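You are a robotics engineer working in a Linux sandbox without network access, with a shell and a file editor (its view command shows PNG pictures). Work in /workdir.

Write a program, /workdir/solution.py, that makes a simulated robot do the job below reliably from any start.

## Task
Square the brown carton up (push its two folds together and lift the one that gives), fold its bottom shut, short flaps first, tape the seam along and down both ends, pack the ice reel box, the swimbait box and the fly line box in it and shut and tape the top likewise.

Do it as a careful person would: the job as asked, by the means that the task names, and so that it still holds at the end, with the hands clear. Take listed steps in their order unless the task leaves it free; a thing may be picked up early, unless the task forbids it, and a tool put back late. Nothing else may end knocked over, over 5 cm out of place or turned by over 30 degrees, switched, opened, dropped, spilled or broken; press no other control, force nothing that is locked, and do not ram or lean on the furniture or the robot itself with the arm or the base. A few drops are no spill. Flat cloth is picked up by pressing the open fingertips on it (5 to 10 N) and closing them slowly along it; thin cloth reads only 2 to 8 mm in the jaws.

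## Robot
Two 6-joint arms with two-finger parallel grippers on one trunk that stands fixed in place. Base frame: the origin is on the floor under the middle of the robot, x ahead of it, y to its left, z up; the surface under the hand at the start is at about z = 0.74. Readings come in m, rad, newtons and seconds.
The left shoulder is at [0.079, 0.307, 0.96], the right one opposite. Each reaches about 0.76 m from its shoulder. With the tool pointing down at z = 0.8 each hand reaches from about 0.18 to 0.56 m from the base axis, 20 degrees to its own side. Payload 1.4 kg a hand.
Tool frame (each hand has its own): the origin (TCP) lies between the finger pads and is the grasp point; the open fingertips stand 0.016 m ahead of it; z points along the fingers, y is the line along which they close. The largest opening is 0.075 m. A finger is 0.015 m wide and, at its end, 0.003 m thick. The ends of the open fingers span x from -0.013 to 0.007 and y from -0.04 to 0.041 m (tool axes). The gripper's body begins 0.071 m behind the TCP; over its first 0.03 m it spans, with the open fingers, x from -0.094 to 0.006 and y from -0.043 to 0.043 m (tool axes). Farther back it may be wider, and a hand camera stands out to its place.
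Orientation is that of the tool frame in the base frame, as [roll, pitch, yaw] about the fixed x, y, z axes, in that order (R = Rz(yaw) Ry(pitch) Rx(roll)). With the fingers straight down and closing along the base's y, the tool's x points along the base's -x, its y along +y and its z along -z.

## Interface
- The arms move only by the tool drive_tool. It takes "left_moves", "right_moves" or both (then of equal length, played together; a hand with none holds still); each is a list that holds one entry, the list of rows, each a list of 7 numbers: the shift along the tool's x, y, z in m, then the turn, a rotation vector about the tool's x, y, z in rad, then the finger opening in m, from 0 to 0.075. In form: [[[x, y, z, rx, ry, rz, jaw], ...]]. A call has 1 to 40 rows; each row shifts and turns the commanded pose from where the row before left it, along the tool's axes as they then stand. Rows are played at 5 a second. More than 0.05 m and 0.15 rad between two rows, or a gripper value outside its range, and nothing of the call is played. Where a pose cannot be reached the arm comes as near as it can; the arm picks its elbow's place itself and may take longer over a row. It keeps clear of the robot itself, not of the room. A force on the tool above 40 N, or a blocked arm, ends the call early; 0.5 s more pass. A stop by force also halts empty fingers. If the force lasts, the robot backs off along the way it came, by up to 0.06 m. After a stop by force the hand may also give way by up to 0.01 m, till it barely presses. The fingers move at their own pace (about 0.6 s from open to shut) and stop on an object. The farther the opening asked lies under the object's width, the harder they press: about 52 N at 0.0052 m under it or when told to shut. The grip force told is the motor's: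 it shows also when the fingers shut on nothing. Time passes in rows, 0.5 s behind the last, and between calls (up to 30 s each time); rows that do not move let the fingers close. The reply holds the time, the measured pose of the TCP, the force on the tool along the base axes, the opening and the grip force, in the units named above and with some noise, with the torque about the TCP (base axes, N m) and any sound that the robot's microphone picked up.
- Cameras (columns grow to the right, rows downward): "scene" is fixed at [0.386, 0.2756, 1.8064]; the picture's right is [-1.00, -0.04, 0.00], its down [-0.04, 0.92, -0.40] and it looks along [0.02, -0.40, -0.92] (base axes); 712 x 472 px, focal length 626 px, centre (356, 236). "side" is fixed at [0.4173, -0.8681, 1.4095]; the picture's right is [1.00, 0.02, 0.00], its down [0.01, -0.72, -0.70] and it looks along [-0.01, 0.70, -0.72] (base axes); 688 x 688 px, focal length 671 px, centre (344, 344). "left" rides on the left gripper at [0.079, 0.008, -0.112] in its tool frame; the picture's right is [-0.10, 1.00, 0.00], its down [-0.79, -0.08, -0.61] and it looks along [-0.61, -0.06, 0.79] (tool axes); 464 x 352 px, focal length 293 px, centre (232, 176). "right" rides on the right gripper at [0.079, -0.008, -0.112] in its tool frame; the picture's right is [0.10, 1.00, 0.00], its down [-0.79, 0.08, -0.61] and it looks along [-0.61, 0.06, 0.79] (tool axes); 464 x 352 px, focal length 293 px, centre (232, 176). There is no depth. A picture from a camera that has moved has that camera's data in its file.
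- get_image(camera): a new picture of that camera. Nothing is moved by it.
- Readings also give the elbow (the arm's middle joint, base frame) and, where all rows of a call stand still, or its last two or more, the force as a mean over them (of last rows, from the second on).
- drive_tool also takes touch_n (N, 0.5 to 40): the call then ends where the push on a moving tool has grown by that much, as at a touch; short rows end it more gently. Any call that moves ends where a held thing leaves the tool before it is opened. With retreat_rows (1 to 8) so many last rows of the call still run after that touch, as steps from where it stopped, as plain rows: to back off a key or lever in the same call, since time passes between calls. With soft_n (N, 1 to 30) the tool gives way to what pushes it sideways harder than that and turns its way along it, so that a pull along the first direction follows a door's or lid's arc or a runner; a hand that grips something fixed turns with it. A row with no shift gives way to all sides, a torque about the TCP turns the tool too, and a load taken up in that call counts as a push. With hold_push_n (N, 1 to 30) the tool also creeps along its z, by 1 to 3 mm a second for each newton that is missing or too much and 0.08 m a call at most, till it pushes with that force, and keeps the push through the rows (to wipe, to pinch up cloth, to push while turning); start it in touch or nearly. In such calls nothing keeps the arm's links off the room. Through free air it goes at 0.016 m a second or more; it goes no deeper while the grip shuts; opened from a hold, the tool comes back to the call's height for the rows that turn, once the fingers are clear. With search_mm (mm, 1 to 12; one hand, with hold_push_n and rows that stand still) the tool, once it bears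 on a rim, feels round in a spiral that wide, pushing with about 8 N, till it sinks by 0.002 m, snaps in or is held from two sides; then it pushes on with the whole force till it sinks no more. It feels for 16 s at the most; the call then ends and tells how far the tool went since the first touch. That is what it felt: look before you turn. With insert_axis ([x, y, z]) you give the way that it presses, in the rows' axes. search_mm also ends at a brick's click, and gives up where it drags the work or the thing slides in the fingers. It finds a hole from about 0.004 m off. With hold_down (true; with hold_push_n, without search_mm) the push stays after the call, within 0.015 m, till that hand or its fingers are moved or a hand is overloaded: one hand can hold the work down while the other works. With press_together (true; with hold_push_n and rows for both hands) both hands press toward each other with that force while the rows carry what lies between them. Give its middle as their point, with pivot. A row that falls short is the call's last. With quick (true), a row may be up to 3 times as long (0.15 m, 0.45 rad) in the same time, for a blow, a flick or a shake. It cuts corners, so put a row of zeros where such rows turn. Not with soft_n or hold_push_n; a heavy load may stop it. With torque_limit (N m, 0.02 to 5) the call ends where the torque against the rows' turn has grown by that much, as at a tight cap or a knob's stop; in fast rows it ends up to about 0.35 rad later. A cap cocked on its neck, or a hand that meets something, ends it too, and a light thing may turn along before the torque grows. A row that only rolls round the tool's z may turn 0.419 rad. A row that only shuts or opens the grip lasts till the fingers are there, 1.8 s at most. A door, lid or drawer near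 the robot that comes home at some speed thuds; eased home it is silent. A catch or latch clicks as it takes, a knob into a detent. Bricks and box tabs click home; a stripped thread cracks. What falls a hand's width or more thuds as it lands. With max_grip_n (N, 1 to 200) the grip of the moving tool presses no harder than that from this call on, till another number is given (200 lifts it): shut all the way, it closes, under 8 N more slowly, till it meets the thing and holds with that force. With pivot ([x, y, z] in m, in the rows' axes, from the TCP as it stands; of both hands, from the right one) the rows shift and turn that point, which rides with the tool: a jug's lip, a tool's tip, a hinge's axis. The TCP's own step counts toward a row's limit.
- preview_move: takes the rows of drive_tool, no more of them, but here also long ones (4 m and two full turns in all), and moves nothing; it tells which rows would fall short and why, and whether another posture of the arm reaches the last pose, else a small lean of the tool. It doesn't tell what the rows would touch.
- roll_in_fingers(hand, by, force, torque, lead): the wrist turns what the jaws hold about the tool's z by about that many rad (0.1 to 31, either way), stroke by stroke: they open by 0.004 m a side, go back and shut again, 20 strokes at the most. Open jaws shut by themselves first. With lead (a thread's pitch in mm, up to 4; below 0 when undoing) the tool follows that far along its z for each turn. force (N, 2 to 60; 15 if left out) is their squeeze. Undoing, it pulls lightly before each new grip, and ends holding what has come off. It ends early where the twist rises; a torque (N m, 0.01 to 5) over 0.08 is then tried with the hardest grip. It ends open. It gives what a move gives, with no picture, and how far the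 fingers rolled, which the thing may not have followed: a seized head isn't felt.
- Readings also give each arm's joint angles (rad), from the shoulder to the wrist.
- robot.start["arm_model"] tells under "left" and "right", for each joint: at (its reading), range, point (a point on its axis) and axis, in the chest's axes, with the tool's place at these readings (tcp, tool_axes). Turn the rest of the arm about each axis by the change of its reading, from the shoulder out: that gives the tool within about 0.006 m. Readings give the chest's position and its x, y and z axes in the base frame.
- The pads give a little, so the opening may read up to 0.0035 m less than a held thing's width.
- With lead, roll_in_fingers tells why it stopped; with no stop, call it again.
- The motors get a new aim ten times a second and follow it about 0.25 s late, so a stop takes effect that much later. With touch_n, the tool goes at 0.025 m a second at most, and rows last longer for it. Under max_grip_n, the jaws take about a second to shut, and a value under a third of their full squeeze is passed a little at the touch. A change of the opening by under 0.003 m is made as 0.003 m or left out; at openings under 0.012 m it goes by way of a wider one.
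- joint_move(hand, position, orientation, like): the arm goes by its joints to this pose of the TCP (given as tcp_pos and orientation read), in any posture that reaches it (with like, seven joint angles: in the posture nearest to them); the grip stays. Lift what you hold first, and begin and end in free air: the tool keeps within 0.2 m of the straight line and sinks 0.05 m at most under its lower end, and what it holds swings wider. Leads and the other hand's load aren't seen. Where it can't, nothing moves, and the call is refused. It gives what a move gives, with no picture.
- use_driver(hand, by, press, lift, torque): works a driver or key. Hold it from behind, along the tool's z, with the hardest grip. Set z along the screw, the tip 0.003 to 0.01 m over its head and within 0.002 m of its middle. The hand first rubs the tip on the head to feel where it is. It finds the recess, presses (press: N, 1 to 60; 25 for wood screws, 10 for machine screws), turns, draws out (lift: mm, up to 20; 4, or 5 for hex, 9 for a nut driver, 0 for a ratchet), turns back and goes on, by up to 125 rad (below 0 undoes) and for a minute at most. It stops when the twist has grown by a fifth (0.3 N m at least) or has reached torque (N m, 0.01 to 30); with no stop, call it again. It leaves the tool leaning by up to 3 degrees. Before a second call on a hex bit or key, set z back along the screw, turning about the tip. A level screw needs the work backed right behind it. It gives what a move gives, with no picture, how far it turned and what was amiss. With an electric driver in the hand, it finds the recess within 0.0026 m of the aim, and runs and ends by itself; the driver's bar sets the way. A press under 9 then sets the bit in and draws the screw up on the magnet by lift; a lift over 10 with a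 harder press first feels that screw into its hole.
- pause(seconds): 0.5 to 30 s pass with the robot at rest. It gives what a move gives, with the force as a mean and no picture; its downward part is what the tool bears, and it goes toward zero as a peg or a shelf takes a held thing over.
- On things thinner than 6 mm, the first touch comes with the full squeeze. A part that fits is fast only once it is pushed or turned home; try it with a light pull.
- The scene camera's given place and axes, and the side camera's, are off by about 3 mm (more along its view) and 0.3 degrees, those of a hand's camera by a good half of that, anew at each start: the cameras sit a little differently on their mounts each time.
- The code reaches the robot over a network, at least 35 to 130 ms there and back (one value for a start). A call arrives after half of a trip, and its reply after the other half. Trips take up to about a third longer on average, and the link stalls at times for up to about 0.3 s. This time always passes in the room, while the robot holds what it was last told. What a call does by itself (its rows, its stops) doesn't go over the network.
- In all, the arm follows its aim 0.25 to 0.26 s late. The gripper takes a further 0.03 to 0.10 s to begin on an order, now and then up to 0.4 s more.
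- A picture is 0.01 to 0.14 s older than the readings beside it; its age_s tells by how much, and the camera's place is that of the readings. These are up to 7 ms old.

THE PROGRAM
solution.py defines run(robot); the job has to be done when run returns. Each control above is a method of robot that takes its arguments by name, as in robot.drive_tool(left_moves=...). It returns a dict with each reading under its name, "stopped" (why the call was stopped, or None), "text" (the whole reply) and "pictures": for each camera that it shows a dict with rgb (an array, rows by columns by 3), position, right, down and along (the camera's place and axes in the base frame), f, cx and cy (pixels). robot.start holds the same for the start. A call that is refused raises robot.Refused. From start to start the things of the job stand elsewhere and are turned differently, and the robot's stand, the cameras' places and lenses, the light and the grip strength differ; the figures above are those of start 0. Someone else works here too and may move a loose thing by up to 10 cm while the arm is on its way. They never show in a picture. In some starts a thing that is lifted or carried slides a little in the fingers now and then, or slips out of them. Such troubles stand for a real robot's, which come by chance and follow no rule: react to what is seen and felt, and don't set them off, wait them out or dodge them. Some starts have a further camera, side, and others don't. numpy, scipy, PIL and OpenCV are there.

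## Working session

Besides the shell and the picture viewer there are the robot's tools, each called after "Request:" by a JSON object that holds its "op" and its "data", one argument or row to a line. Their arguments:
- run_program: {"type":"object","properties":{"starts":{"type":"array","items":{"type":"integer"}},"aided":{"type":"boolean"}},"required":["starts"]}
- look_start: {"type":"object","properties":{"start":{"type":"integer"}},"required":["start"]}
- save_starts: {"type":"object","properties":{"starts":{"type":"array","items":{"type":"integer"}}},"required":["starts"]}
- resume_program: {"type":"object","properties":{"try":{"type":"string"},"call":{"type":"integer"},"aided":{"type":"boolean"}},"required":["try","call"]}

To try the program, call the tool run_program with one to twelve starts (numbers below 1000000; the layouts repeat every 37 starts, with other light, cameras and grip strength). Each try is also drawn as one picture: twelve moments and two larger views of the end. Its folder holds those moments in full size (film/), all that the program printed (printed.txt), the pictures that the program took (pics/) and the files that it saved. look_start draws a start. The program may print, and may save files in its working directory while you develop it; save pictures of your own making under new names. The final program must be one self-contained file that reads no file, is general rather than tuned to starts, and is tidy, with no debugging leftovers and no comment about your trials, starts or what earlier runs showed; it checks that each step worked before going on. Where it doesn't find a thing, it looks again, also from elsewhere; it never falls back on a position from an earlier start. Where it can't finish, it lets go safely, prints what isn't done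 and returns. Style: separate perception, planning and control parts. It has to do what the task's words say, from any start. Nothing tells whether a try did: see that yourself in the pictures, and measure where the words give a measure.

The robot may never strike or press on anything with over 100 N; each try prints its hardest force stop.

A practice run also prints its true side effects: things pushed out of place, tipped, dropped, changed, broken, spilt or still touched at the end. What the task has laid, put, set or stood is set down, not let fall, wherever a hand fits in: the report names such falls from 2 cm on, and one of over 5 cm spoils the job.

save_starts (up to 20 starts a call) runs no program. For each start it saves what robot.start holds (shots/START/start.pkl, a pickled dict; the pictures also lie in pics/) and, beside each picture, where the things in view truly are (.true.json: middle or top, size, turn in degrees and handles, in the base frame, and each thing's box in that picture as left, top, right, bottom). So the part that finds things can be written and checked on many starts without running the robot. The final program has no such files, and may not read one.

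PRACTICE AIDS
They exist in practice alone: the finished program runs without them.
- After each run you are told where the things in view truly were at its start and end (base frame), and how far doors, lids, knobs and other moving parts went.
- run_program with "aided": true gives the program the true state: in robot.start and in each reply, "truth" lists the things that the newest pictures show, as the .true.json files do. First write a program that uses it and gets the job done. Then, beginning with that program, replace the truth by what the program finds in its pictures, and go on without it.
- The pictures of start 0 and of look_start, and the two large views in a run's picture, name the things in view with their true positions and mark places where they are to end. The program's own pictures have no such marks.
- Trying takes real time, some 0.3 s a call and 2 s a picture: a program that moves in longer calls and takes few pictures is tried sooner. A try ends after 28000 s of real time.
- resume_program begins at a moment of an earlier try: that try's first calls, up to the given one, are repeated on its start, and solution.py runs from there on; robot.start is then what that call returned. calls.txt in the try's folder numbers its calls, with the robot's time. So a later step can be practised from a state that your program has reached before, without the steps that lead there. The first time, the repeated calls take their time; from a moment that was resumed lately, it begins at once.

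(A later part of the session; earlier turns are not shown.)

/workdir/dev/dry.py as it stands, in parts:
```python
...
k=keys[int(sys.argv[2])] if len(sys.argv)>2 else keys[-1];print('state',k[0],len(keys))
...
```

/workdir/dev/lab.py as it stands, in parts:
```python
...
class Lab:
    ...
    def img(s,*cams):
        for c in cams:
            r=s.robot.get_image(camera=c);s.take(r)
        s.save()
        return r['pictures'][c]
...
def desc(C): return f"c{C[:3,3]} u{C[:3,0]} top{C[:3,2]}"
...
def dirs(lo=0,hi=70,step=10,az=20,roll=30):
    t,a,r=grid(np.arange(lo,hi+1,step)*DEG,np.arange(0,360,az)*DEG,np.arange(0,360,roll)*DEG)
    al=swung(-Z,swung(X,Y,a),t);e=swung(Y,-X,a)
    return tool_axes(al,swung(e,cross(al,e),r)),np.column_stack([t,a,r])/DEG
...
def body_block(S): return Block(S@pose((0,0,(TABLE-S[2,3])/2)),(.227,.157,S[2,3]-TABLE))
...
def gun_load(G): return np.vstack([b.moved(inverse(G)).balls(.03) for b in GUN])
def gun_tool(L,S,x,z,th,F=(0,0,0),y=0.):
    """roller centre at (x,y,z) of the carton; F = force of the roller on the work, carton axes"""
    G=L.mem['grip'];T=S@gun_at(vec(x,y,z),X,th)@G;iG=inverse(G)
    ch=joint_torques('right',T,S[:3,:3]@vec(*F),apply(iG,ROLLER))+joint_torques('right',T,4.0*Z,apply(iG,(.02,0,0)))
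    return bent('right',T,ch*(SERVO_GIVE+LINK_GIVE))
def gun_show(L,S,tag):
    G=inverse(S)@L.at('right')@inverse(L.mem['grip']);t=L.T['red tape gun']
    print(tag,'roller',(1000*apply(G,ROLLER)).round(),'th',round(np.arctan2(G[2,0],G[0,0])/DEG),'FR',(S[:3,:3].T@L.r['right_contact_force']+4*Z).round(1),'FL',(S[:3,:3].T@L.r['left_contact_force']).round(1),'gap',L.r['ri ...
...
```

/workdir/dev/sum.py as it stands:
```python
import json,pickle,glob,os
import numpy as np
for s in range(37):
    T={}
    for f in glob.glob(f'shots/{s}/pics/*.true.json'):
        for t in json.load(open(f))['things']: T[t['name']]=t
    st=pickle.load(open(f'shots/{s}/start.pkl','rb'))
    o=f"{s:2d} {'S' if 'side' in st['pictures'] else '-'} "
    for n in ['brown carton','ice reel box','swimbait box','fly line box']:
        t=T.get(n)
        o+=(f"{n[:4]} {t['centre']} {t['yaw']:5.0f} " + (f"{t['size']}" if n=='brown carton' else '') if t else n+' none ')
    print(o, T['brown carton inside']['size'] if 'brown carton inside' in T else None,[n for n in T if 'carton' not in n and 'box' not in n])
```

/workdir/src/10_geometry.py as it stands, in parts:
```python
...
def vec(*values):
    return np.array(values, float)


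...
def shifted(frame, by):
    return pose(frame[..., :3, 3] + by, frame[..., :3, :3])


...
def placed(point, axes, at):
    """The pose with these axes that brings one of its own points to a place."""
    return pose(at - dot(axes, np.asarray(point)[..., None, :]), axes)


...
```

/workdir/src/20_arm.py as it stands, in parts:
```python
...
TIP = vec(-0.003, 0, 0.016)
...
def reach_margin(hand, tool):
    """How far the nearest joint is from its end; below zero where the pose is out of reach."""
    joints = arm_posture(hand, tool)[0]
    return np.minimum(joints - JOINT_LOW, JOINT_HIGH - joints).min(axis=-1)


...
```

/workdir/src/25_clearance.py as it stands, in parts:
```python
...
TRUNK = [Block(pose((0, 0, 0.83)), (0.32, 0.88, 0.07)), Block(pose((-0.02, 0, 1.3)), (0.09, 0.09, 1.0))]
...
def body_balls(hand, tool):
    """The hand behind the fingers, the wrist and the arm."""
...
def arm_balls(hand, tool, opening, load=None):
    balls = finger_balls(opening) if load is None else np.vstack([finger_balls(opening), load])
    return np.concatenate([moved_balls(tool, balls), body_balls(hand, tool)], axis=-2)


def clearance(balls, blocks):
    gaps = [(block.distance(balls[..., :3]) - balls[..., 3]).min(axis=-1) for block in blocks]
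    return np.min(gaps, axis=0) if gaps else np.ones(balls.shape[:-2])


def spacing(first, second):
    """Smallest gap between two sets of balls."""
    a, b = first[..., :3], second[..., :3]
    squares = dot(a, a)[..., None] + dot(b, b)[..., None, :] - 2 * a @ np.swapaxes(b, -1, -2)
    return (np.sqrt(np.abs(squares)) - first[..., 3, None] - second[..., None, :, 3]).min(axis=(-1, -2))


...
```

```bash
cd /workdir; cat src/30_vision.py; for f in exp/sq7.py exp/sq8.py exp/t2.py exp/t4.py exp/t5.py exp/t6.py exp/t7.py exp/g1.py exp/g2.py exp/f8.py exp/t1.py dev/st3.py dev/mk.sh dev/fake.py dev/dry.py dev/crop.py dev/mont.py dev/layouts.py; do echo "## $f"; cat $f; done
```

```text
# ----------------------------------------------------------------------------------------------
# Perception: pictures, colours and fitting outlines
# ----------------------------------------------------------------------------------------------

# Each colour is a line of (log red/green, log blue/green) values from pale to deep, with a tolerance.
COLOURS = {
    "card": ((0.27, -0.38), (0.40, -0.62), 0.13),
    "blue": ((-0.27, 0.46), (-0.70, 0.95), 0.17),
    "green": ((-0.36, -0.42), (-1.20, -0.95), 0.24),
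    "yellow": ((0.20, -0.90), (0.32, -2.40), 0.19),
    "red": ((0.90, -0.10), (1.80, -0.20), 0.30),
    "orange": ((0.47, -0.85), (0.66, -1.50), 0.15),
}
EDGES = [(a, b) for a, b in itertools.combinations(range(8), 2) if np.abs(CORNERS[a] - CORNERS[b]).sum() == 2]


def sample(image, pixels):
    flat = pixels.reshape(-1, 2)[:, ::-1].T
    planes = image.reshape(*image.shape[:2], -1)
    values = [ndimage.map_coordinates(planes[..., k], flat, order=1, mode="nearest") for k in range(planes.shape[2])]
    return np.stack(values, axis=-1).reshape(pixels.shape[:-1] + image.shape[2:])


class View:
    """A picture with its camera's pose and a mask of the parts in which the robot is not in the way."""

    def __init__(self, picture):
        self.rgb = np.asarray(picture["rgb"], np.float32)
        self.frame = pose(picture["position"], unit(np.array([picture[k] for k in ("right", "down", "along")])).T)
        self.focal, self.centre = picture["f"], vec(picture["cx"], picture["cy"]) - 0.5
        self.free = np.ones(self.rgb.shape[:2], np.uint8)
        smooth = cv2.GaussianBlur(self.rgb, (0, 0), 0.7) + 3
        self.chroma = np.log(smooth[..., [0, 2]] / smooth[..., 1:2])
        self.likeness = {}

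    def like(self, colour):
        """For each pixel, from 0 to 1, how well it matches the colour."""
        if colour not in self.likeness:
            pale, deep, tolerance = map(np.float32, COLOURS[colour])
            share = np.clip(dot(self.chroma - pale, deep - pale) / dot(deep - pale, deep - pale), 0, 1)
            off = self.chroma - pale - share[..., None] * (deep - pale)
            self.likeness[colour] = 1 / (1 + (dot(off, off) / tolerance ** 2) ** 2)
        return self.likeness[colour]

    def project(self, points, frame=None):
        local = apply(inverse(self.frame if frame is None else frame), points)
        return self.centre + self.focal * local[..., :2] / np.maximum(local[..., 2:], 0.01)

    def depth(self, points):
        return (points - self.frame[:3, 3]) @ self.frame[:3, 2]

    def rays(self, pixels):
        local = np.concatenate([(pixels - self.centre) / self.focal, np.ones(pixels.shape[:-1] + (1,))], axis=-1)
        return local @ self.frame[:3, :3].T

    def on_level(self, pixels, height):
        rays = self.rays(pixels)
        return self.frame[:3, 3] + rays * (height - self.frame[2, 3]) / np.minimum(rays[..., 2:], -1e-3)

    def lookup(self, image, pixels, outside=0):
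        column, row = np.moveaxis(np.rint(pixels).astype(int), -1, 0)
        within = (column >= 0) & (column < image.shape[1]) & (row >= 0) & (row < image.shape[0])
        return np.where(within, image[row * within, column * within], outside)

    def cover(self, blocks):
        """The pixels that these blocks would cover."""
        mask = np.zeros_like(self.free)
        for block in blocks:
            corners = block.corners()
            if self.depth(corners).max() > 0.02:
                cv2.fillConvexPoly(mask, cv2.convexHull(np.int32(8 * self.project(corners))), 1, shift=3)
        return mask

    def hide(self, balls, margin=2):
        """Leave out what lies behind these balls."""
        for pixel, depth, radius in zip(self.project(balls[:, :3]), self.depth(balls[:, :3]), balls[:, 3]):
            if depth > 0.03:
                cv2.circle(self.free, tuple(map(int, pixel)), int(self.focal * radius / depth + margin), 0, -1)


class Outline:
    """Points on the silhouette of some blocks, as one view would show it, with their outward normals."""

    def __init__(self, view, blocks, hidden=(), pitch=7):
        self.view = view
        owners, points, normals = [np.zeros(0, int)], [np.zeros((0, 3))], [np.zeros((0, 2))]
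        for index, block in enumerate(blocks):
            facing = CORNERS * apply(inverse(block.frame), view.frame[:3, 3]) > block.half
            corners = view.project(block.corners())
            for a, b in EDGES:
                if facing[a][CORNERS[a] == CORNERS[b]].sum() != 1:
                    continue
                length = np.linalg.norm(corners[b] - corners[a])
                count = int(min(length, 600) / pitch)
                normal = (corners[b] - corners[a])[::-1] * (1, -1) / max(length, 1e-6)
                shares = (np.arange(count)[:, None] + 0.5) / max(count, 1)
                owners.append(np.full(count, index))
                points.append((CORNERS[a] + shares * (CORNERS[b] - CORNERS[a])) * block.half)
                normals.append(np.tile(normal * np.sign(normal @ (corners[a] - corners.mean(axis=0))), (count, 1)))
        self.owners, self.points, self.normals = map(np.concatenate, (owners, points, normals))
        places = self.places(blocks)
        pixels, covered, free = view.project(places), view.cover(blocks), view.free & ~view.cover(hidden)
        keep = view.depth(places) > 0.03
        for out in (-3, 0, 3):
            keep &= view.lookup(free, pixels + out * self.normals) > 0
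        for out in (2, 4):
            keep &= view.lookup(covered, pixels + out * self.normals) == 0
        self.owners, self.points, self.normals, self.pixels = (
            values[keep] for values in (self.owners, self.points, self.normals, pixels))
        self.edges, self.weights = self.pixels, np.zeros(len(self.pixels))

    def places(self, blocks):
        frames = np.array([block.frame for block in blocks])[self.owners]
        return dot(frames[:, :3, :3], self.points[:, None]) + frames[:, :3, 3]

    def search(self, colour, reach):
        """Find along each normal where the colour ends, within so many pixels."""
        steps = np.arange(-reach - 3, reach + 4)
        lines = self.pixels[:, None] + steps[:, None] * self.normals[:, None]
        likeness = sample(self.view.like(colour), lines)
        free = ndimage.minimum_filter1d(self.view.lookup(self.view.free, lines), 7, axis=1)
        drops = (free * ndimage.correlate1d(likeness, vec(1, 1, 1, 0, -1, -1, -1) / 3, axis=1))[:, 3:-3]
        best = np.argmax(drops * (1 - 0.3 * (steps[3:-3] / reach) ** 2), axis=1)
        self.weights = np.clip(2 * drops[np.arange(len(best)), best] - 0.5, 0, 1)
        offsets = steps[3:-3][best].astype(float)
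        for _ in range(2):
            across = offsets[:, None] + np.linspace(-2.5, 2.5, 11)
            rgb = sample(self.view.rgb, self.pixels[:, None] + across[..., None] * self.normals[:, None])
            contrast = unit(rgb[:, :2].mean(axis=1) - rgb[:, -2:].mean(axis=1) + 1e-3)
            contrast -= 0.8 * contrast.mean(axis=1, keepdims=True)
            falls = np.maximum(-np.diff(dot(rgb, contrast[:, None]), axis=1), 1e-3) ** 2
            offsets = dot(falls, across[:, 1:] - 0.25) / falls.sum(axis=1)
        self.edges = self.pixels + offsets[:, None] * self.normals
        return self

    def misses(self, blocks, frame=None):
        """How many pixels the points lie beyond their edges."""
        return dot(self.view.project(self.places(blocks), frame) - self.edges, self.normals)


def adjust(misses, weights, values, expected, spread, width):
    """Robust Gauss-Newton steps toward small weighted misses, with a prior on the values."""
    base = misses(values)
    slopes = np.column_stack([(misses(values + 0.01 * step) - base) * 100 for step in np.diag(spread)])
    change, prior = np.zeros(len(values)), (values - expected) / spread
    for scale in width * vec(3, 2, 1.5, 1, 1, 1):
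        trust = weights / (1 + ((base + slopes @ change) / scale) ** 2) ** 2 / width ** 2
        normal = slopes.T @ (slopes * trust[:, None]) + np.eye(len(values))
        change = -np.linalg.solve(normal, slopes.T @ (trust * base) + prior)
    return values + change * spread, np.sqrt(np.diag(np.linalg.inv(normal))) * spread


## exp/sq7.py
def run(robot):
    L=Lab(robot)
    tl,tr,hr=35,20,0.008
    o,u,n=flat(L)
    lf=o-0.11*u;hinge=o+0.11*u;rf=o+0.26*u
    Rl=lean(u,tl,-n);Rr=lean(-u,tr,-n);pt=vec(-0.003,-np.sign(Rr[2,1])*0.0375,0.016)
    PL=lambda d,z:tip_pose(lf-d*u+z*Z,Rl)
    PR=lambda d,z:pt_pose(rf+d*u+z*Z,Rr,pt)
    L.go(left=[PL(.02,.11),PL(.02,.02)],right=[PR(.015,.11),PR(.015,.02)],lj=0,rj=0.075)
    L.go(left=PL(.02,-.005),right=PR(.015,-.003),v=0.04)
    zl=apply(L.at('left'),TIP)[2]-.74;zr=apply(L.at('right'),pt)[2]-.74
    L.go(left=[PL(.02,zl+.001),PL(.004,zl+.001),push('left',PL(.004,zl),-8*Z)],right=PR(.015,zr+hr),v=0.04)
    def arc(a,F):
        T=PR(-.006-0.15*(1-np.cos(a*DEG)),zr+hr-.005+0.15*np.sin(a*DEG));d=unit(lf-apply(T,pt))
        return push('left',PL(.004,zl),0.85*F*u-8*Z),push('right',T,F*d,apply(T,pt))
    def go(seq,tag):
        P=[arc(*s) for s in seq];L.go(left=[p[0] for p in P],right=[p[1] for p in P],v=0.05,tag=tag)
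    go([(2,0),(2,4),(2,26)],'sq')
    go([(6,26),(10,14),(15,6)],'15')
    go([(22,4),(30,2)],'30')
    go([(40,1),(50,0)],'50')
    go([(60,0),(70,0)],'70')
    go([(80,0),(90,0)],'90');L.img('side')
    go([(100,0)],'100');L.img('side')
    go([(90,0),(80,0),(70,0)],'70')
    go([(60,0),(50,0)],'50')
    L.go(right=shifted(L.cmd['right'],0.05*u+0.03*Z),tag='off')
    for i in range(2):L.take(robot.pause(seconds=5));L.state()
    L.img('side')
## exp/sq8.py
def run(robot):
    L=Lab(robot)
    o,u,n=flat(L);hinge=o+0.11*u+0.0035*Z
    L.state()
    Rr=lean(-u,20,-n);pt=vec(-0.003,-np.sign(Rr[2,1])*0.0375,0.016)
    def arc(a,dz):
        c=hinge+0.15*(np.cos(a*DEG)*u+np.sin(a*DEG)*Z)
        return pt_pose(c-0.002*u-dz*Z,Rr,pt)
    L.go(right=arc(88,0.028),v=0.04,tag='press')
    L.go(left=[shifted(L.at('left'),-0.01*u+0.01*Z),shifted(L.at('left'),-0.12*u+0.2*Z-0.08*n)],tag='left off')
    Rr=lean(-u,8,-n)
    for a in(100,115,130,145):
        L.go(right=[arc(a-7,0.012),arc(a,0.012)],v=0.04,tag=f'a{a}')
    L.img('side')
    L.go(right=[arc(a,0.010) for a in(135,120,105)],v=0.04,tag='105')
    L.go(right=[arc(a,0.008) for a in(95,85)],v=0.04,tag='85')
    L.go(right=shifted(L.cmd['right'],0.05*u+0.03*Z),v=0.04,tag='off')
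    L.go(right=shifted(L.cmd['right'],0.05*u+0.0*Z),v=0.04,tag='off')
    for i in range(2):L.take(robot.pause(seconds=5));L.state()
    L.img('side')
## exp/t2.py
def hold(L,S,x=-.05):
    m,t,c,P=hold_pose(L,'left',shifted(S,.005*S[:3,1]),x);m=m-9*(t<25*DEG);i=m.argmax();print(m[i],t[i]/DEG,c[i])
    travel(L,'left',P(.075,i),.075);L.go(left=P(.04,i),v=.06)
    for z,f,j,y in((.03,5,.06,-.002),(.015,10,.04,-.005),(.003,17,.03,-.005)):L.go(left=pressing('left',shifted(P(z,i),y*S[:3,1]),-f*Z),lj=j,v=.04,still=2,tag=f'z{z}')
    L.mem['hold']=P(.003,i)
def run(robot):
    L=Lab(robot);L.img('side');S=stand(L);print(desc(S));L.mem['S']=S
    T=gun_tool(L,S,.1256+.03,-.045,-88)
    if gap(T,L.cmd['right'])[0]>.02: travel(L,'right',T,skip=('red tape gun',),load=gun_load(L.mem['grip']))
    hold(L,S);L.img('side','scene','right');gun_show(L,S,'ready')
    L.go(right=gun_tool(L,S,.1256,-.045,-88,(-3,0,0)),v=.03,still=3);L.img('side','scene');gun_show(L,S,'on wall')
    for z in(-.025,-.005):
        L.go(right=gun_tool(L,S,.1256,z,-88,(-3,0,2)),v=.03,still=2);L.img('side','scene');gun_show(L,S,f'up{z}')
## exp/t4.py
def run(robot):
    L=Lab(robot);L.img('side');S=stand(L);print(desc(S));L.mem['S']=S;G=lambda *a,**k:gun_tool(L,S,*a,**k)
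    L.go(right=[G(.15,0,-88),G(.15,-.05,-92)],v=.06)
    L.go(right=[G(.1256,-.05,-92),G(.1256,-.05,-92,(-6.5,0,0))],v=.03,still=5);L.img('scene','side');gun_show(L,S,'on wall');print(L.r['right_moment'],L.r['right_gripper_force'])
    for z in(-.03,-.012):
        L.go(right=G(.1256,z,-92,(-6.5,0,0)),v=.03,still=2);L.img('scene','side');gun_show(L,S,f'up{z}')
    L.go(right=G(.1256,-.012,-92),v=.03);L.go(right=G(.135,.01,-92),v=.03,still=2);L.img('scene','side');gun_show(L,S,'off')
## exp/t5.py
def run(robot):
    L=Lab(robot);S=L.mem['S'];G=lambda *a,**k:gun_tool(L,S,*a,**k)
    def pic(t):L.img('scene','side');gun_show(L,S,t)
    L.go(right=[G(.13,.022,-88,(0,0,1)),G(.104,.024,-82,(-1,0,0)),G(.102,.0144,-82,(-1,0,0))],v=.04,still=1);pic('over')
    L.go(right=G(.102,.0144,-82,(0,0,-9)),v=.04,still=2);pic('pressed')
    L.go(right=G(.04,.0144,-78,(-1,0,-10)),v=.04,still=1);pic('top')
    L.go(left=[L.mem['hold'],shifted(L.mem['hold'],.05*Z-.03*S[:3,0])],v=.08);L.img('side');L.state()
    travel(L,'left',pose(vec(.3,.45,.98),lean(X,0,-X)),skip=('red tape gun',))
    L.go(right=G(-.03,.0144,-65,(-1,0,-10)),v=.04,still=1);pic('mid')
    L.go(right=G(-.095,.0144,-52,(-1,0,-10)),v=.04,still=1);pic('end')
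## exp/t6.py
def run(robot):
    L=Lab(robot);S=L.mem['S'];G=lambda *a,**k:gun_tool(L,S,*a,**k)
    def pic(t):L.img('scene','side');gun_show(L,S,t)
    c=apply(S,(-.115,0,-.02));cam=c+S[:3,:3]@vec(-.17,.17,.1)
    R,par=dirs(0,90,15,20,30);M=pose((.079,.008,-.112));look=R@vec(-.61,-.06,.79);T=placed(vec(.079,.008,-.112),R,c-.3*look)
    k=(look@S[:3,0]>.4)&(look[:,2]>-.6);T=T[k];ob=arm_balls('right',G(-.13,-.05,-40),.02,gun_load(L.mem['grip']));b=arm_balls('left',T,.075)
    sc=np.min([reach_margin('left',T),5*spacing(b,ob)-.2,10*clearance(b,things(L,('red tape gun',)))],0);print(sc.max())
    if sc.max()>.05:travel(L,'left',T[sc.argmax()],.075,skip=('red tape gun',))
    L.go(right=G(-.112,.0144,-50,(-1,0,-9)),v=.04);L.go(right=G(-.112,.0144,-48,(-1,0,0)),v=.04,still=1);pic('released')
    L.go(right=[G(-.13,.012,-42,(-1,0,0)),G(-.13,-.005,-38,(0,0,-1))],v=.03,still=1);pic('corner2')
    L.go(right=G(-.1256,-.055,-37,(0.5,0,-1.3)),v=.03,still=1);pic('down')
    for th in(-50,-62):
        L.go(right=G(-.13,-.058,th,(0,0,-1.3)),v=.03,w=.2,still=1);pic(f'tilt{th}')
## exp/t7.py
def run(robot):
    L=Lab(robot);S=L.mem['S'];G=lambda *a,**k:gun_tool(L,S,*a,**k)
    def pic(t):L.img('side');gun_show(L,S,t)
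    for x,z,th in((-.145,-.058,-62),(-.165,-.058,-75),(-.165,-.02,-90),(-.165,.03,-90),(-.15,.07,-80)):
        L.go(right=G(x,z,th),v=.03,w=.3,still=1);pic('away')
    L.go(right=[G(-.05,.08,-75),G(.1,.08,-80)],v=.06);pic('back')
    look_at(L,'left',apply(S,(-.115,0,-.02)),S[:3,:3]@vec(1,0,-.5),load=gun_load(L.mem['grip']))
## exp/g1.py
def run(robot):
    L=Lab(robot);L.img('side');S=stand(L);print(desc(S));W={'left':Y,'right':-Y}
    P=plan_folds(L,S,W,[(0,.066,0),(30,.056,0),(60,.05,0),(85,.048,0)],[flap_block(S,w,90) for w in(X,-X)])
    for h in HANDS: travel(L,h,P(h,0,.025),0.0)
    Q=lambda h,a:pressing(h,P(h,a),-min(a/10,1)*5*S[:3,:3]@swung(W[h],Z,a*DEG))
    for a0,a1 in((0,15),(15,30),(30,45),(45,60),(60,75),(75,88)):
        L.go(**{h:[Q(h,a) for a in np.linspace(a0,a1,4)] for h in HANDS},v=.05,still=3);print(a1,L.r['left_contact_force'],L.r['right_contact_force']);L.state()
        if np.linalg.norm(L.r['left_contact_force'])>18:break
    L.img('side','scene');L.take(robot.pause(seconds=4));L.state()
    L.go(**{h:[P(h,a) for a in(70,45)]+[P(h,45,.03)] for h in HANDS},v=.06);home(L);L.img('side');L.state()
## exp/g2.py
def run(robot):
    L=Lab(robot);L.img('side');S=stand(L);sh=[flap_block(S,w,92) for w in(X,-X)]
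    h=edge_fold(L,S,-Y,92,sh[:0]+[flap_block(S,Y,0)]);home(L,h);L.img('side');S=stand(L)
    h=edge_fold(L,S,Y,92,[flap_block(S,-Y,72)]);home(L,h);L.img('side');L.state()
## exp/f8.py
def run(robot):
    L=Lab(robot);L.img('side');S=stand(L);print(desc(S))
    overbend(L,'left',S,-X,10);L.img('side');S=stand(L)
    D=upright((.41,-.05,S[2,3]),-68*DEG);move_open(L,S,D,(Y,-Y));L.img('side');S=stand(L) if L.r['clock'] else D;print(desc(S))
    P=plan_folds(L,S,{'left':Y,'right':-Y},[(0,.055,0),(30,.055,.01),(60,.05,.03),(90,.045,.045)],[flap_block(S,w,90) for w in(X,-X)])
    for h in HANDS: travel(L,h,P(h,0,.025),0.0)
    for a0,a1 in((0,15),(15,30),(30,45),(45,60),(60,75),(75,90),(90,110)):
        L.go(**{h:[P(h,a) for a in np.linspace(a0,a1,4)] for h in HANDS},v=.05,still=3);print(a1,L.r['left_contact_force'],L.r['right_contact_force']);L.state()
        if np.linalg.norm(L.r['left_contact_force'])>14:break
    L.img('side');L.take(robot.pause(seconds=25));L.state()
    L.go(**{h:[P(h,a) for a in(90,60,30)]+[P(h,30,.03)] for h in HANDS},v=.06);home(L);L.img('side');L.state()
## exp/t1.py
def run(robot):
    L=Lab(robot);L.img('side','scene');F=gun_frame(L);h='right';A=gun_hold(-1,-.075);B=gun_hold(1,-.04)
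    c=apply(F,(.0,0,0))
    for d in range(0,90,5):
        D=turned(F,d*DEG*Z,c);m=min(reach_margin(h,shifted(D@G,z*Z)) for G in(A,B) for z in(0,.06))
        if m>.25:break
    print('turn',d,m)
    travel(L,h,shifted(F@A,.07*Z),.05,max_grip_n=200);L.go(right=F@A,v=.08);L.go(rj=0,still=5,tag='gripA')
    L.go(right=shifted(F@A,.03*Z),v=.05,still=5,tag='lifted');L.img('side');print(L.T['red tape gun'])
    L.go(right=[shifted(turned(F,x*DEG*Z,c)@A,.03*Z) for x in np.linspace(0,d,6)],w=.5);L.go(right=D@A,v=.04,still=2,tag='down');L.go(rj=.05,still=3)
    L.go(right=shifted(D@A,.07*Z),v=.1);L.img('side','scene');print(L.T['red tape gun'],D[:3,3]);F=gun_frame(L)
    travel(L,h,shifted(F@B,.07*Z),.05);L.go(right=F@B,v=.08);L.go(rj=0,still=5,tag='gripB');L.img('right')
    L.go(right=shifted(F@B,.08*Z),v=.05,still=5,tag='lifted');L.img('side','scene','right');print(L.T['red tape gun'],(L.at(h)@inverse(B))[:3,3])
    L.mem['grip']=B;L.mem['gunhome']=F;L.save()
## dev/st3.py
import sys;sys.path[:0]=['/workdir','/workdir/dev']
from solution import *
Rl,par=dirs(0,70,10,20,30)
def rb(T,G): return arm_balls('right',T,.02,gun_load(G)[::3])
def ok(T,G,S): return np.minimum(reach_margin('right',T),10*clearance(rb(T,G),TRUNK+[TABLE_BLOCK]))
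def score(x,y,psi,top):
    S=upright(vec(x,y,top),psi*DEG);out=[]
    for beta in(0,20):
        G=gun_hold(1,-.04,beta)
        th=np.array([-88,-100,-115.]);TA=np.array([[S@gun_at(vec(.1256,0,z),X,t)@G for t in th] for z in(-.055,.015)]);mA=ok(TA,G,S).min(0)
        tb=np.array([-40,-25,-10,5.]);TB=np.array([[S@gun_at(vec(-.1256,0,z),X,t)@G for t in tb] for z in(-.055,.015)]);mB=ok(TB,G,S).min(0)
        if min(mA.max(),mB.max())<.05: out.append((0,0,0));continue
        # hold 1
        t,c,hx=grid(np.arange(-70,71,10)*DEG,[-1,1],[-.08,-.04]);H=S@placed(TIP,tool_axes(swung(-Z,X,t),c[:,None]*swung(X,Z,t)),hx[:,None]*X+.005*Z)
        m=np.minimum(reach_margin('left',H),reach_margin('left',shifted(H,.06*Z)));bl=arm_balls('left',H,.04)[:,::2];m=np.minimum(m,10*clearance(body_balls('left',H),TRUNK+[body_block(S)]))
        Tt=S@gun_at(vec(.06,0,.015),X,-85)@G
        s1=max(min(mA[k],np.minimum(m,5*spacing(bl,np.vstack([rb(TA[0,k],G),rb(Tt,G)])[::2])).max()) for k in range(3))
        H=np.concatenate([S@placed(TIP,Rl,vec(a,b,.005)) for a,b in((.08,.05),(.08,-.05),(.02,.05))]);m=np.minimum(reach_margin('left',H),reach_margin('left',shifted(H,.03*Z)));k=np.argsort(-m)[:900:3];H=H[k];m=m[k]
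        bl=arm_balls('left',H,0.)[:,1::2];m=np.minimum(m,10*clearance(body_balls('left',H),TRUNK+[body_block(S)]))
        s2=max(min(mB[k],np.minimum(m,5*spacing(bl,rb(TB[:,k],G)[:,::2].reshape(-1,4))).max()) for k in range(4) if mB[k]>0)
        out.append((min(s1,s2),s1,s2))
    return max(out)
P=range(-105,31,15)
for top in(.916,.845):
  print('top',top,'  ',*[f'{p:9}' for p in P])
  for x,y in grid_ if 0 else[(x,y) for y in(.1,0,-.1,-.2) for x in(.34,.40,.46)]:
    print(f'   {x:.2f} {y:+.2f} ',*[(lambda s:f'{s[1]:4.2f}/{s[2]:4.2f}'.replace('0.',' .') if s[1] else '        .')(score(x,y,p,top)) for p in P],flush=True)
## dev/mk.sh
#!/bin/bash
# mk.sh exp/file.py : experiment build
cd /workdir; cat src/10_geometry.py src/20_arm.py src/22_shapes.py src/25_clearance.py dev/lab.py "$@" dev/tail.py > solution.py; python3 -c "import ast;ast.parse(open('solution.py').read())"
## dev/fake.py
"""fake.py START : run solution.py against a perfect kinematic robot (pictures and truth frozen)"""
import sys,pickle,json,glob,runpy,os,numpy as np
from scipy.spatial.transform import Rotation as Ro
class Fake:
    class Refused(Exception):pass
    def __init__(s,k):
        s.start=pickle.load(open(f'/workdir/shots/{k}/start.pkl','rb'));T={}
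        for f in glob.glob(f'/workdir/shots/{k}/pics/*.true.json'):
            for t in json.load(open(f))['things']:T[t['name']]=t
        s.start['truth']=list(T.values());s.r=dict(s.start);s.r.update(text='',stopped=None);s.n=0
    def get_image(s,camera): return {'pictures':{camera:s.start['pictures'][camera]},'text':'','stopped':None,'truth':s.start['truth']}
    def pause(s,seconds): return dict(s.r)
    def drive_tool(s,**kw):
        s.n+=1
        for h in('left','right'):
            if h+'_moves' not in kw:continue
            p=np.array(s.r[h+'_tcp_pos']);R=Ro.from_euler('xyz',s.r[h+'_orientation']);rows=kw[h+'_moves'][0];assert 1<=len(rows)<=40
            for r in rows:
                assert np.linalg.norm(r[:3])<=.05 and np.linalg.norm(r[3:6])<=.15 and 0<=r[6]<=.075,r
                p=p+R.apply(r[:3]);R=R*Ro.from_rotvec(r[3:6])
            s.r.update({h+'_tcp_pos':list(p),h+'_orientation':list(R.as_euler('xyz')),h+'_finger_gap':r[6]})
        s.r['clock']=round(s.r['clock']+.2*len(rows)+.5,1);return dict(s.r)
if __name__=='__main__':
    os.makedirs('/tmp/fake',exist_ok=True);os.chdir('/tmp/fake');R=Fake(int(sys.argv[1]));runpy.run_path('/workdir/solution.py')['run'](R);print('calls',R.n,'clock',R.r['clock'])
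## dev/dry.py
"""dry run of an experiment up to its first drive call, from the newest saved lab state of a run"""
import sys,pickle,glob;sys.path.insert(0,'/workdir')
import solution as S,numpy as np
d=pickle.load(open(glob.glob(f'/workdir/runs/{sys.argv[1]}*/lab.pkl')[0],'rb'));keys=list(d)
k=keys[int(sys.argv[2])] if len(sys.argv)>2 else keys[-1];print('state',k[0],len(keys))
def init(s,robot):
    s.robot=robot;s.cmd,s.jaw,s.T,s.mem=pickle.loads(d[k]);s.fresh=[];s.r={'clock':0,'text':'','stopped':None,**{h+n:v for h in S.HANDS for n,v in(('_contact_force',[0,0,0]),('_finger_gap',0),('_gripper_force',0),('_moment',[0,0,0]))}}
def go(s,left=None,right=None,lj=None,rj=None,tag=None,**kw):
    for h,p,j in(('left',left,lj),('right',right,rj)):
        if j is not None:s.jaw[h]=j
        if p is None:continue
        p=np.array(p if isinstance(p,list) else [p]);m=S.reach_margin(h,p).min();s.cmd[h]=p[-1]
        if m<0.12:print('  margin',tag,h,round(m,2),S.arm_posture(h,p[S.reach_margin(h,p).argmin()])[0])
    sp=S.spacing(*[S.arm_balls(h,s.cmd[h],s.jaw[h]) for h in S.HANDS])
    if sp<0.04:print('  spacing',tag,round(sp,3))
    return s.r
S.Lab.__init__=init;S.Lab.go=go;S.Lab.img=lambda *a:None;S.Lab.state=lambda s:None;S.Lab.at=lambda s,h:s.cmd[h];S.Lab.take=lambda *a:None;S.Lab.show=lambda *a:None;S.Lab.save=lambda *a:None
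class R:
    def __getattr__(s,n): return lambda **k:{}
S.run(R())
## dev/crop.py
#!/usr/bin/env python3
"""crop.py x y z half cols w files... : crops round a 3D point"""
import sys,json,numpy as np,cv2
P=np.array(sys.argv[1:4],float);half=float(sys.argv[4]);cols,w=map(int,sys.argv[5:7]);ims=[]
for f in sys.argv[7:]:
    c=json.load(open(f[:-4]+'.json'));d=P-c['position'];z=d@c['along'];u=c['cx']+c['f']*(d@c['right'])/z;v=c['cy']+c['f']*(d@c['down'])/z;h=half*c['f']/z;k=w/(2*h)
    i=cv2.warpAffine(cv2.imread(f),np.array([[k,0,-k*(u-h)],[0,k,-k*(v-h)]]),(w,w),flags=cv2.INTER_CUBIC);cv2.putText(i,f.split('/')[-1][:-4],(3,14),0,.45,(0,255,255));ims.append(i)
ims+=[0*ims[0]]*(-len(ims)%cols);cv2.imwrite('/workdir/v/a.jpg',np.vstack([np.hstack(ims[k:k+cols]) for k in range(0,len(ims),cols)]),[1,88])
## dev/mont.py
#!/usr/bin/env python3
"""mont.py out.jpg cols width files..."""
import sys
from PIL import Image, ImageDraw
out,cols,w=sys.argv[1],int(sys.argv[2]),int(sys.argv[3]); fs=sys.argv[4:]
ims=[Image.open(f).convert('RGB') for f in fs]
ims=[i.resize((w,int(i.height*w/i.width)),Image.LANCZOS) for i in ims]
rows=[ims[i:i+cols] for i in range(0,len(ims),cols)]
H=[max(i.height for i in r) for r in rows]
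im=Image.new('RGB',(w*min(cols,len(ims)),sum(H)));y=0;k=0
for r,h in zip(rows,H):
    for j,i in enumerate(r):
        im.paste(i,(j*w,y)); ImageDraw.Draw(im).text((j*w+3,y+3),fs[k].split('/')[-1],fill=(255,255,0));k+=1
    y+=h
im.save(out,quality=88)
## dev/layouts.py
import json,glob,numpy as np
def truth(k):
    T={}
    for f in glob.glob(f'/workdir/shots/{k}/pics/*.true.json'):
        d=json.load(open(f))
        for t in (d if isinstance(d,list) else d.get('things',d)): T[t['name'].replace('brown carton ','')]=t
    if 'brown carton' not in T:
        t=T['inside'];a=np.radians(t['yaw']);n=np.array([-np.sin(a),np.cos(a),0])
        T['brown carton']=dict(centre=list(np.array(t['top'])*[1,1,0]+0.0455*n+[0,0,.742]),yaw=t['yaw'])
    return T
```

View /workdir/start0/pics/000_scene.png

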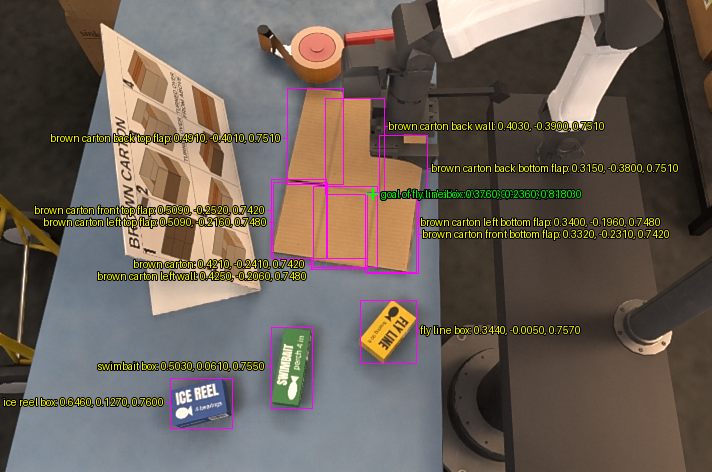

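```bash
cd /workdir; ls v | head -50; cat dev/leaf.py; ls runs | tail -8; cat dev/tail.py; python3 dev/sum.py | head -45
```

```text
a.jpg
sc0.jpg
sc1.jpg
sc2.jpg
sd.jpg
side0.jpg
import sys,json,cv2,numpy as np
sys.path[:0]=['/workdir','/workdir/dev']
from layouts import truth
best=[]
for k in range(37):
    import os
    f=f'shots/{k}/pics/000_side.json'
    if os.path.exists(f):
        c=json.load(open(f));print(k,{a:np.round(b,2).tolist() if isinstance(b,(list,float)) else b for a,b in c.items() if a in('position','along','f','width','height')})
036_start5
037_start5
038_start5
039_start5
040_start5
041_start5
042_start5
043_start5
_run=run
def run(robot):
    try:_run(robot)
    except Abort: print('aborted')
 0 S brow [0.421, -0.241, 0.742]   -97 [0.22, 0.101, 0.004]ice  [0.646, 0.127, 0.76]  -164 swim [0.503, 0.061, 0.755]   -95 fly  [0.344, -0.005, 0.757]    53  [0.208, 0.138] []
 1 S brow [0.393, -0.163, 0.742]   -74 [0.22, 0.101, 0.004]ice  [0.383, 0.038, 0.76]   133 swim [0.361, 0.17, 0.755]    70 fly  [0.556, 0.131, 0.757]    63  [0.208, 0.138] []
 2 S brow [0.327, -0.194, 0.742]   -59 [0.22, 0.101, 0.004]ice  [0.359, 0.145, 0.76]  -146 swim [0.218, 0.112, 0.755]   -65 fly  [0.562, 0.115, 0.757]  -133  [0.208, 0.138] []
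 3 S brow [0.522, -0.019, 0.742]  -105 [0.22, 0.101, 0.004]ice  [0.389, 0.238, 0.76]    14 swim [0.551, 0.292, 0.755]  -155 fly  [0.743, 0.189, 0.757]   152  [0.208, 0.138] []
 4 S brow [0.342, -0.228, 0.742]   -72 [0.22, 0.101, 0.004]ice  [0.275, -0.032, 0.76]   180 swim [0.41, 0.169, 0.755]   -56 fly  [0.445, 0.015, 0.757]   175  [0.208, 0.138] []
 5 S brow [0.411, -0.037, 0.742]   -76 [0.22, 0.101, 0.004]ice  [0.404, 0.22, 0.76]   -75 swim [0.392, 0.356, 0.755]   152 fly  [0.561, 0.262, 0.757]    23  [0.208, 0.138] []
 6 S brow [0.513, -0.082, 0.742]   -70 [0.22, 0.101, 0.004]ice  [0.385, 0.119, 0.76]   -17 swim [0.479, 0.261, 0.755]   169 fly  [0.648, 0.121, 0.757]  -174  [0.208, 0.138] []
 7 S brown carton none ice  [0.281, 0.12, 0.76]    81 swim [0.391, 0.06, 0.755]   -91 fly  [0.483, 0.015, 0.757]    31  [0.208, 0.138] ['red tape gun']
 8 S brow [0.554, -0.214, 0.742]   -93 [0.22, 0.101, 0.004]ice  [0.379, 0.043, 0.76]   153 swim [0.533, 0.08, 0.755]   137 fly  [0.67, 0.115, 0.757]   119  [0.208, 0.138] ['red tape gun']
 9 S brow [0.477, -0.096, 0.742]  -111 [0.22, 0.101, 0.004]ice  [0.335, 0.179, 0.76]  -136 swim [0.46, 0.145, 0.755]   -95 fly  [0.587, 0.093, 0.757]   -47  [0.208, 0.138] []
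10 S brown carton none ice  [0.396, 0.038, 0.76]   149 swim [0.576, 0.131, 0.755]   -10 fly  [0.527, 0.005, 0.757]    15  [0.208, 0.138] ['red tape gun']
11 S brow [0.394, -0.026, 0.742]  -102 [0.22, 0.101, 0.004]ice  [0.506, 0.219, 0.76]   -69 swim [0.316, 0.266, 0.755]  -179 fly  [0.603, 0.153, 0.757]   104  [0.208, 0.138] []
12 S brown carton none ice  [0.444, -0.024, 0.76]    14 swim [0.473, 0.074, 0.755]   161 fly  [0.664, -0.047, 0.757]     0  [0.208, 0.138] ['red tape gun']
13 S brow [0.276, -0.104, 0.742]   -73 [0.22, 0.101, 0.004]ice  [0.213, 0.13, 0.76]  -167 swim [0.317, 0.164, 0.755]   105 fly  [0.433, 0.229, 0.757]   -36  [0.208, 0.138] []
14 S brow [0.372, -0.064, 0.742]   -92 [0.22, 0.101, 0.004]ice  [0.549, 0.236, 0.76]   -57 swim [0.433, 0.18, 0.755]    68 fly  [0.56, 0.12, 0.757]     0  [0.208, 0.138] []
15 S brown carton none ice  [0.463, 0.122, 0.76]   -85 swim [0.456, 0.289, 0.755]  -173 fly  [0.561, 0.193, 0.757]  -163  [0.208, 0.138] ['red tape gun']
16 S brown carton none ice  [0.498, 0.075, 0.76]   -73 swim [0.624, 0.073, 0.755]   -47 fly  [0.571, 0.24, 0.757]  -104  [0.208, 0.138] []
17 S brow [0.311, -0.114, 0.742]   -69 [0.22, 0.101, 0.004]ice  [0.282, 0.111, 0.76]   175 swim [0.321, 0.254, 0.755]   -82 fly  [0.443, 0.109, 0.757]   125  [0.208, 0.138] []
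18 S brow [0.49, 0.066, 0.742]  -106 [0.22, 0.101, 0.004]ice  [0.317, 0.181, 0.76]  -147 swim [0.49, 0.278, 0.755]  -155 fly  [0.635, 0.219, 0.757]  -172  [0.208, 0.138] []
19 S brown carton none ice  [0.385, 0.248, 0.76]   -47 swim [0.501, 0.204, 0.755]  -113 fly  [0.616, 0.187, 0.757]   130  [0.208, 0.138] []
20 S brow [0.45, -0.042, 0.742]   -69 [0.22, 0.101, 0.004]ice  [0.36, 0.321, 0.76]    58 swim [0.4, 0.188, 0.755]   105 fly  [0.543, 0.208, 0.757]   125  [0.208, 0.138] ['red tape gun']
21 S brown carton none ice  [0.36, 0.138, 0.76]   -50 swim [0.523, 0.118, 0.755]   -87 fly  [0.596, -0.004, 0.757]   175  [0.208, 0.138] ['red tape gun']
22 S brow [0.387, -0.055, 0.742]   -68 [0.22, 0.101, 0.004]ice  [0.411, 0.157, 0.76]   -82 swim [0.596, 0.135, 0.755]  -114 fly  [0.534, 0.308, 0.757]   -68  [0.208, 0.138] []
23 S brow [0.44, -0.095, 0.742]   -90 [0.22, 0.101, 0.004]ice  [0.359, 0.189, 0.76]    97 swim [0.571, 0.227, 0.755]    -9 fly  [0.593, 0.119, 0.757]   122  [0.208, 0.138] []
24 S brow [0.405, -0.07, 0.742]   -98 [0.22, 0.101, 0.004]ice  [0.431, 0.128, 0.76]   173 swim [0.524, 0.296, 0.755]   167 fly  [0.589, 0.112, 0.757]   -52  [0.208, 0.138] ['red tape gun']
25 S brow [0.331, -0.094, 0.742]   -71 [0.22, 0.101, 0.004]ice  [0.379, 0.107, 0.76]  -167 swim [0.554, 0.142, 0.755]    85 fly  [0.411, 0.234, 0.757]  -142  [0.208, 0.138] ['red tape gun']
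26 S brow [0.41, -0.18, 0.742]  -101 [0.22, 0.101, 0.004]ice  [0.309, 0.175, 0.76]    73 swim [0.257, -0.04, 0.755]  -105 fly  [0.534, 0.068, 0.757]    28  [0.208, 0.138] []
27 S brow [0.353, -0.176, 0.742]   -71 [0.22, 0.101, 0.004]ice  [0.3, 0.076, 0.76]   117 swim [0.458, 0.057, 0.755]    52 fly  [0.409, 0.209, 0.757]  -147  [0.208, 0.138] []
28 S brow [0.307, -0.014, 0.742]   -86 [0.22, 0.101, 0.004]ice  [0.363, 0.247, 0.76]   -10 swim [0.582, 0.224, 0.755]   -98 fly  [0.471, 0.29, 0.757]    97  [0.208, 0.138] ['red tape gun']
29 S brown carton none ice  [0.404, 0.059, 0.76]  -111 swim [0.574, 0.136, 0.755]    -4 fly  [0.66, 0.001, 0.757]   163  [0.208, 0.138] []
30 S brow [0.417, -0.142, 0.742]   -68 [0.22, 0.101, 0.004]ice  [0.37, 0.036, 0.76]  -176 swim [0.33, 0.151, 0.755]   127 fly  [0.546, 0.108, 0.757]   106  [0.208, 0.138] []
31 S brow [0.325, -0.199, 0.742]   -74 [0.22, 0.101, 0.004]ice  [0.233, 0.033, 0.76]  -143 swim [0.34, 0.032, 0.755]  -101 fly  [0.454, 0.037, 0.757]   -77  [0.208, 0.138] ['red tape gun']
32 S brow [0.299, -0.189, 0.742]   -76 [0.22, 0.101, 0.004]ice  [0.257, 0.108, 0.76]   -31 swim [0.437, 0.033, 0.755]   -17 fly  [0.391, 0.136, 0.757]   -99  [0.208, 0.138] []
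33 S brow [0.41, -0.089, 0.742]   -74 [0.22, 0.101, 0.004]ice  [0.363, 0.174, 0.76]   144 swim [0.467, 0.174, 0.755]   -87 fly  [0.579, 0.172, 0.757]  -174  [0.208, 0.138] []
34 S brow [0.462, -0.18, 0.742]   -80 [0.22, 0.101, 0.004]ice  [0.438, 0.042, 0.76]   -73 swim [0.539, 0.193, 0.755]   119 fly  [0.695, 0.133, 0.757]    84  [0.208, 0.138] []
35 S brown carton none ice  [0.439, -0.015, 0.76]  -160 swim [0.505, 0.137, 0.755]  -147 fly  [0.573, 0.009, 0.757]    54  [0.208, 0.138] ['red tape gun']
36 S brow [0.43, -0.064, 0.742]   -75 [0.22, 0.101, 0.004]ice  [0.418, 0.186, 0.76]  -138 swim [0.613, 0.108, 0.755]    31 fly  [0.633, 0.247, 0.757]   118  [0.208, 0.138] []
```

```bash
cd /workdir; cat > exp/t8.py <<'EOF'
def far_hold(L,S,guns,spots=((.08,.05),(.08,-.05),(.03,.05),(.03,-.05),(-.03,.05),(-.08,.05))):
    R,par=dirs(0,70,10,20,30);H=np.concatenate([S@placed(TIP,R,vec(a,b,.005)) for a,b in spots]);sp=np.repeat(np.arange(len(spots)),len(R))
    m=np.minimum(reach_margin('left',H),reach_margin('left',shifted(H,.04*Z)));k=np.where(m>.1)[0];H=H[k];m=m[k]
    bl=arm_balls('left',H,0.);m=np.minimum(m,10*clearance(body_balls('left',H),TRUNK+[body_block(S)]))
    ob=np.vstack([arm_balls('right',T,.02,gun_load(L.mem['grip']))[::2] for T in guns]);s=np.concatenate([spacing(bl[i:i+200],ob) for i in range(0,len(bl),200)])
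    sc=np.minimum(m,5*s)
    for j in range(len(spots)):
        q=np.where(sp[k]==j)[0]
        if len(q): i=q[sc[q].argmax()];print(spots[j],round(sc[i],2),round(s[i],3),par[k[i]%len(R)])
    return H[sc.argmax()]
def run(robot):
    L=Lab(robot);S=L.mem['S'];G=lambda *a,**k:gun_tool(L,S,*a,**k)
    def pic(t):L.img('scene','side');gun_show(L,S,t)
    way=[(-.10,.0144,-48),(-.1256,.0,-36),(-.1256,-.06,-34)]
    print([reach_margin('right',G(*w)).round(2) for w in way],desc(S))
    H=far_hold(L,S,[G(*w) for w in way])
EOF
dev/mk.sh exp/t8.py; python3 dev/dry.py 041
```

```text
state 463.5 7
[np.float64(0.61), np.float64(0.52), np.float64(0.52)] c[ 0.391 -0.06   0.916] u[ 0.378 -0.926  0.   ] top[0. 0. 1.]
(0.08, 0.05) -0.12 -0.025 [ 50.  40. 270.]
(0.08, -0.05) -0.11 -0.022 [ 40. 340. 330.]
(0.03, 0.05) -0.1 -0.02 [ 40.   0. 210.]
(0.03, -0.05) -0.11 -0.022 [ 30.   0. 270.]
(-0.03, 0.05) -0.05 -0.01 [ 70. 340. 240.]
(-0.08, 0.05) -0.02 -0.005 [ 40. 320.  90.]
```

```bash
cd /workdir; ls runs/041_start5/pics | tail -4; python3 dev/mont.py v/a.jpg 2 700 $(ls runs/041_start5/pics/*.png | tail -2)
```

```text
332_scene.json
332_scene.png
333_side.json
333_side.png
```

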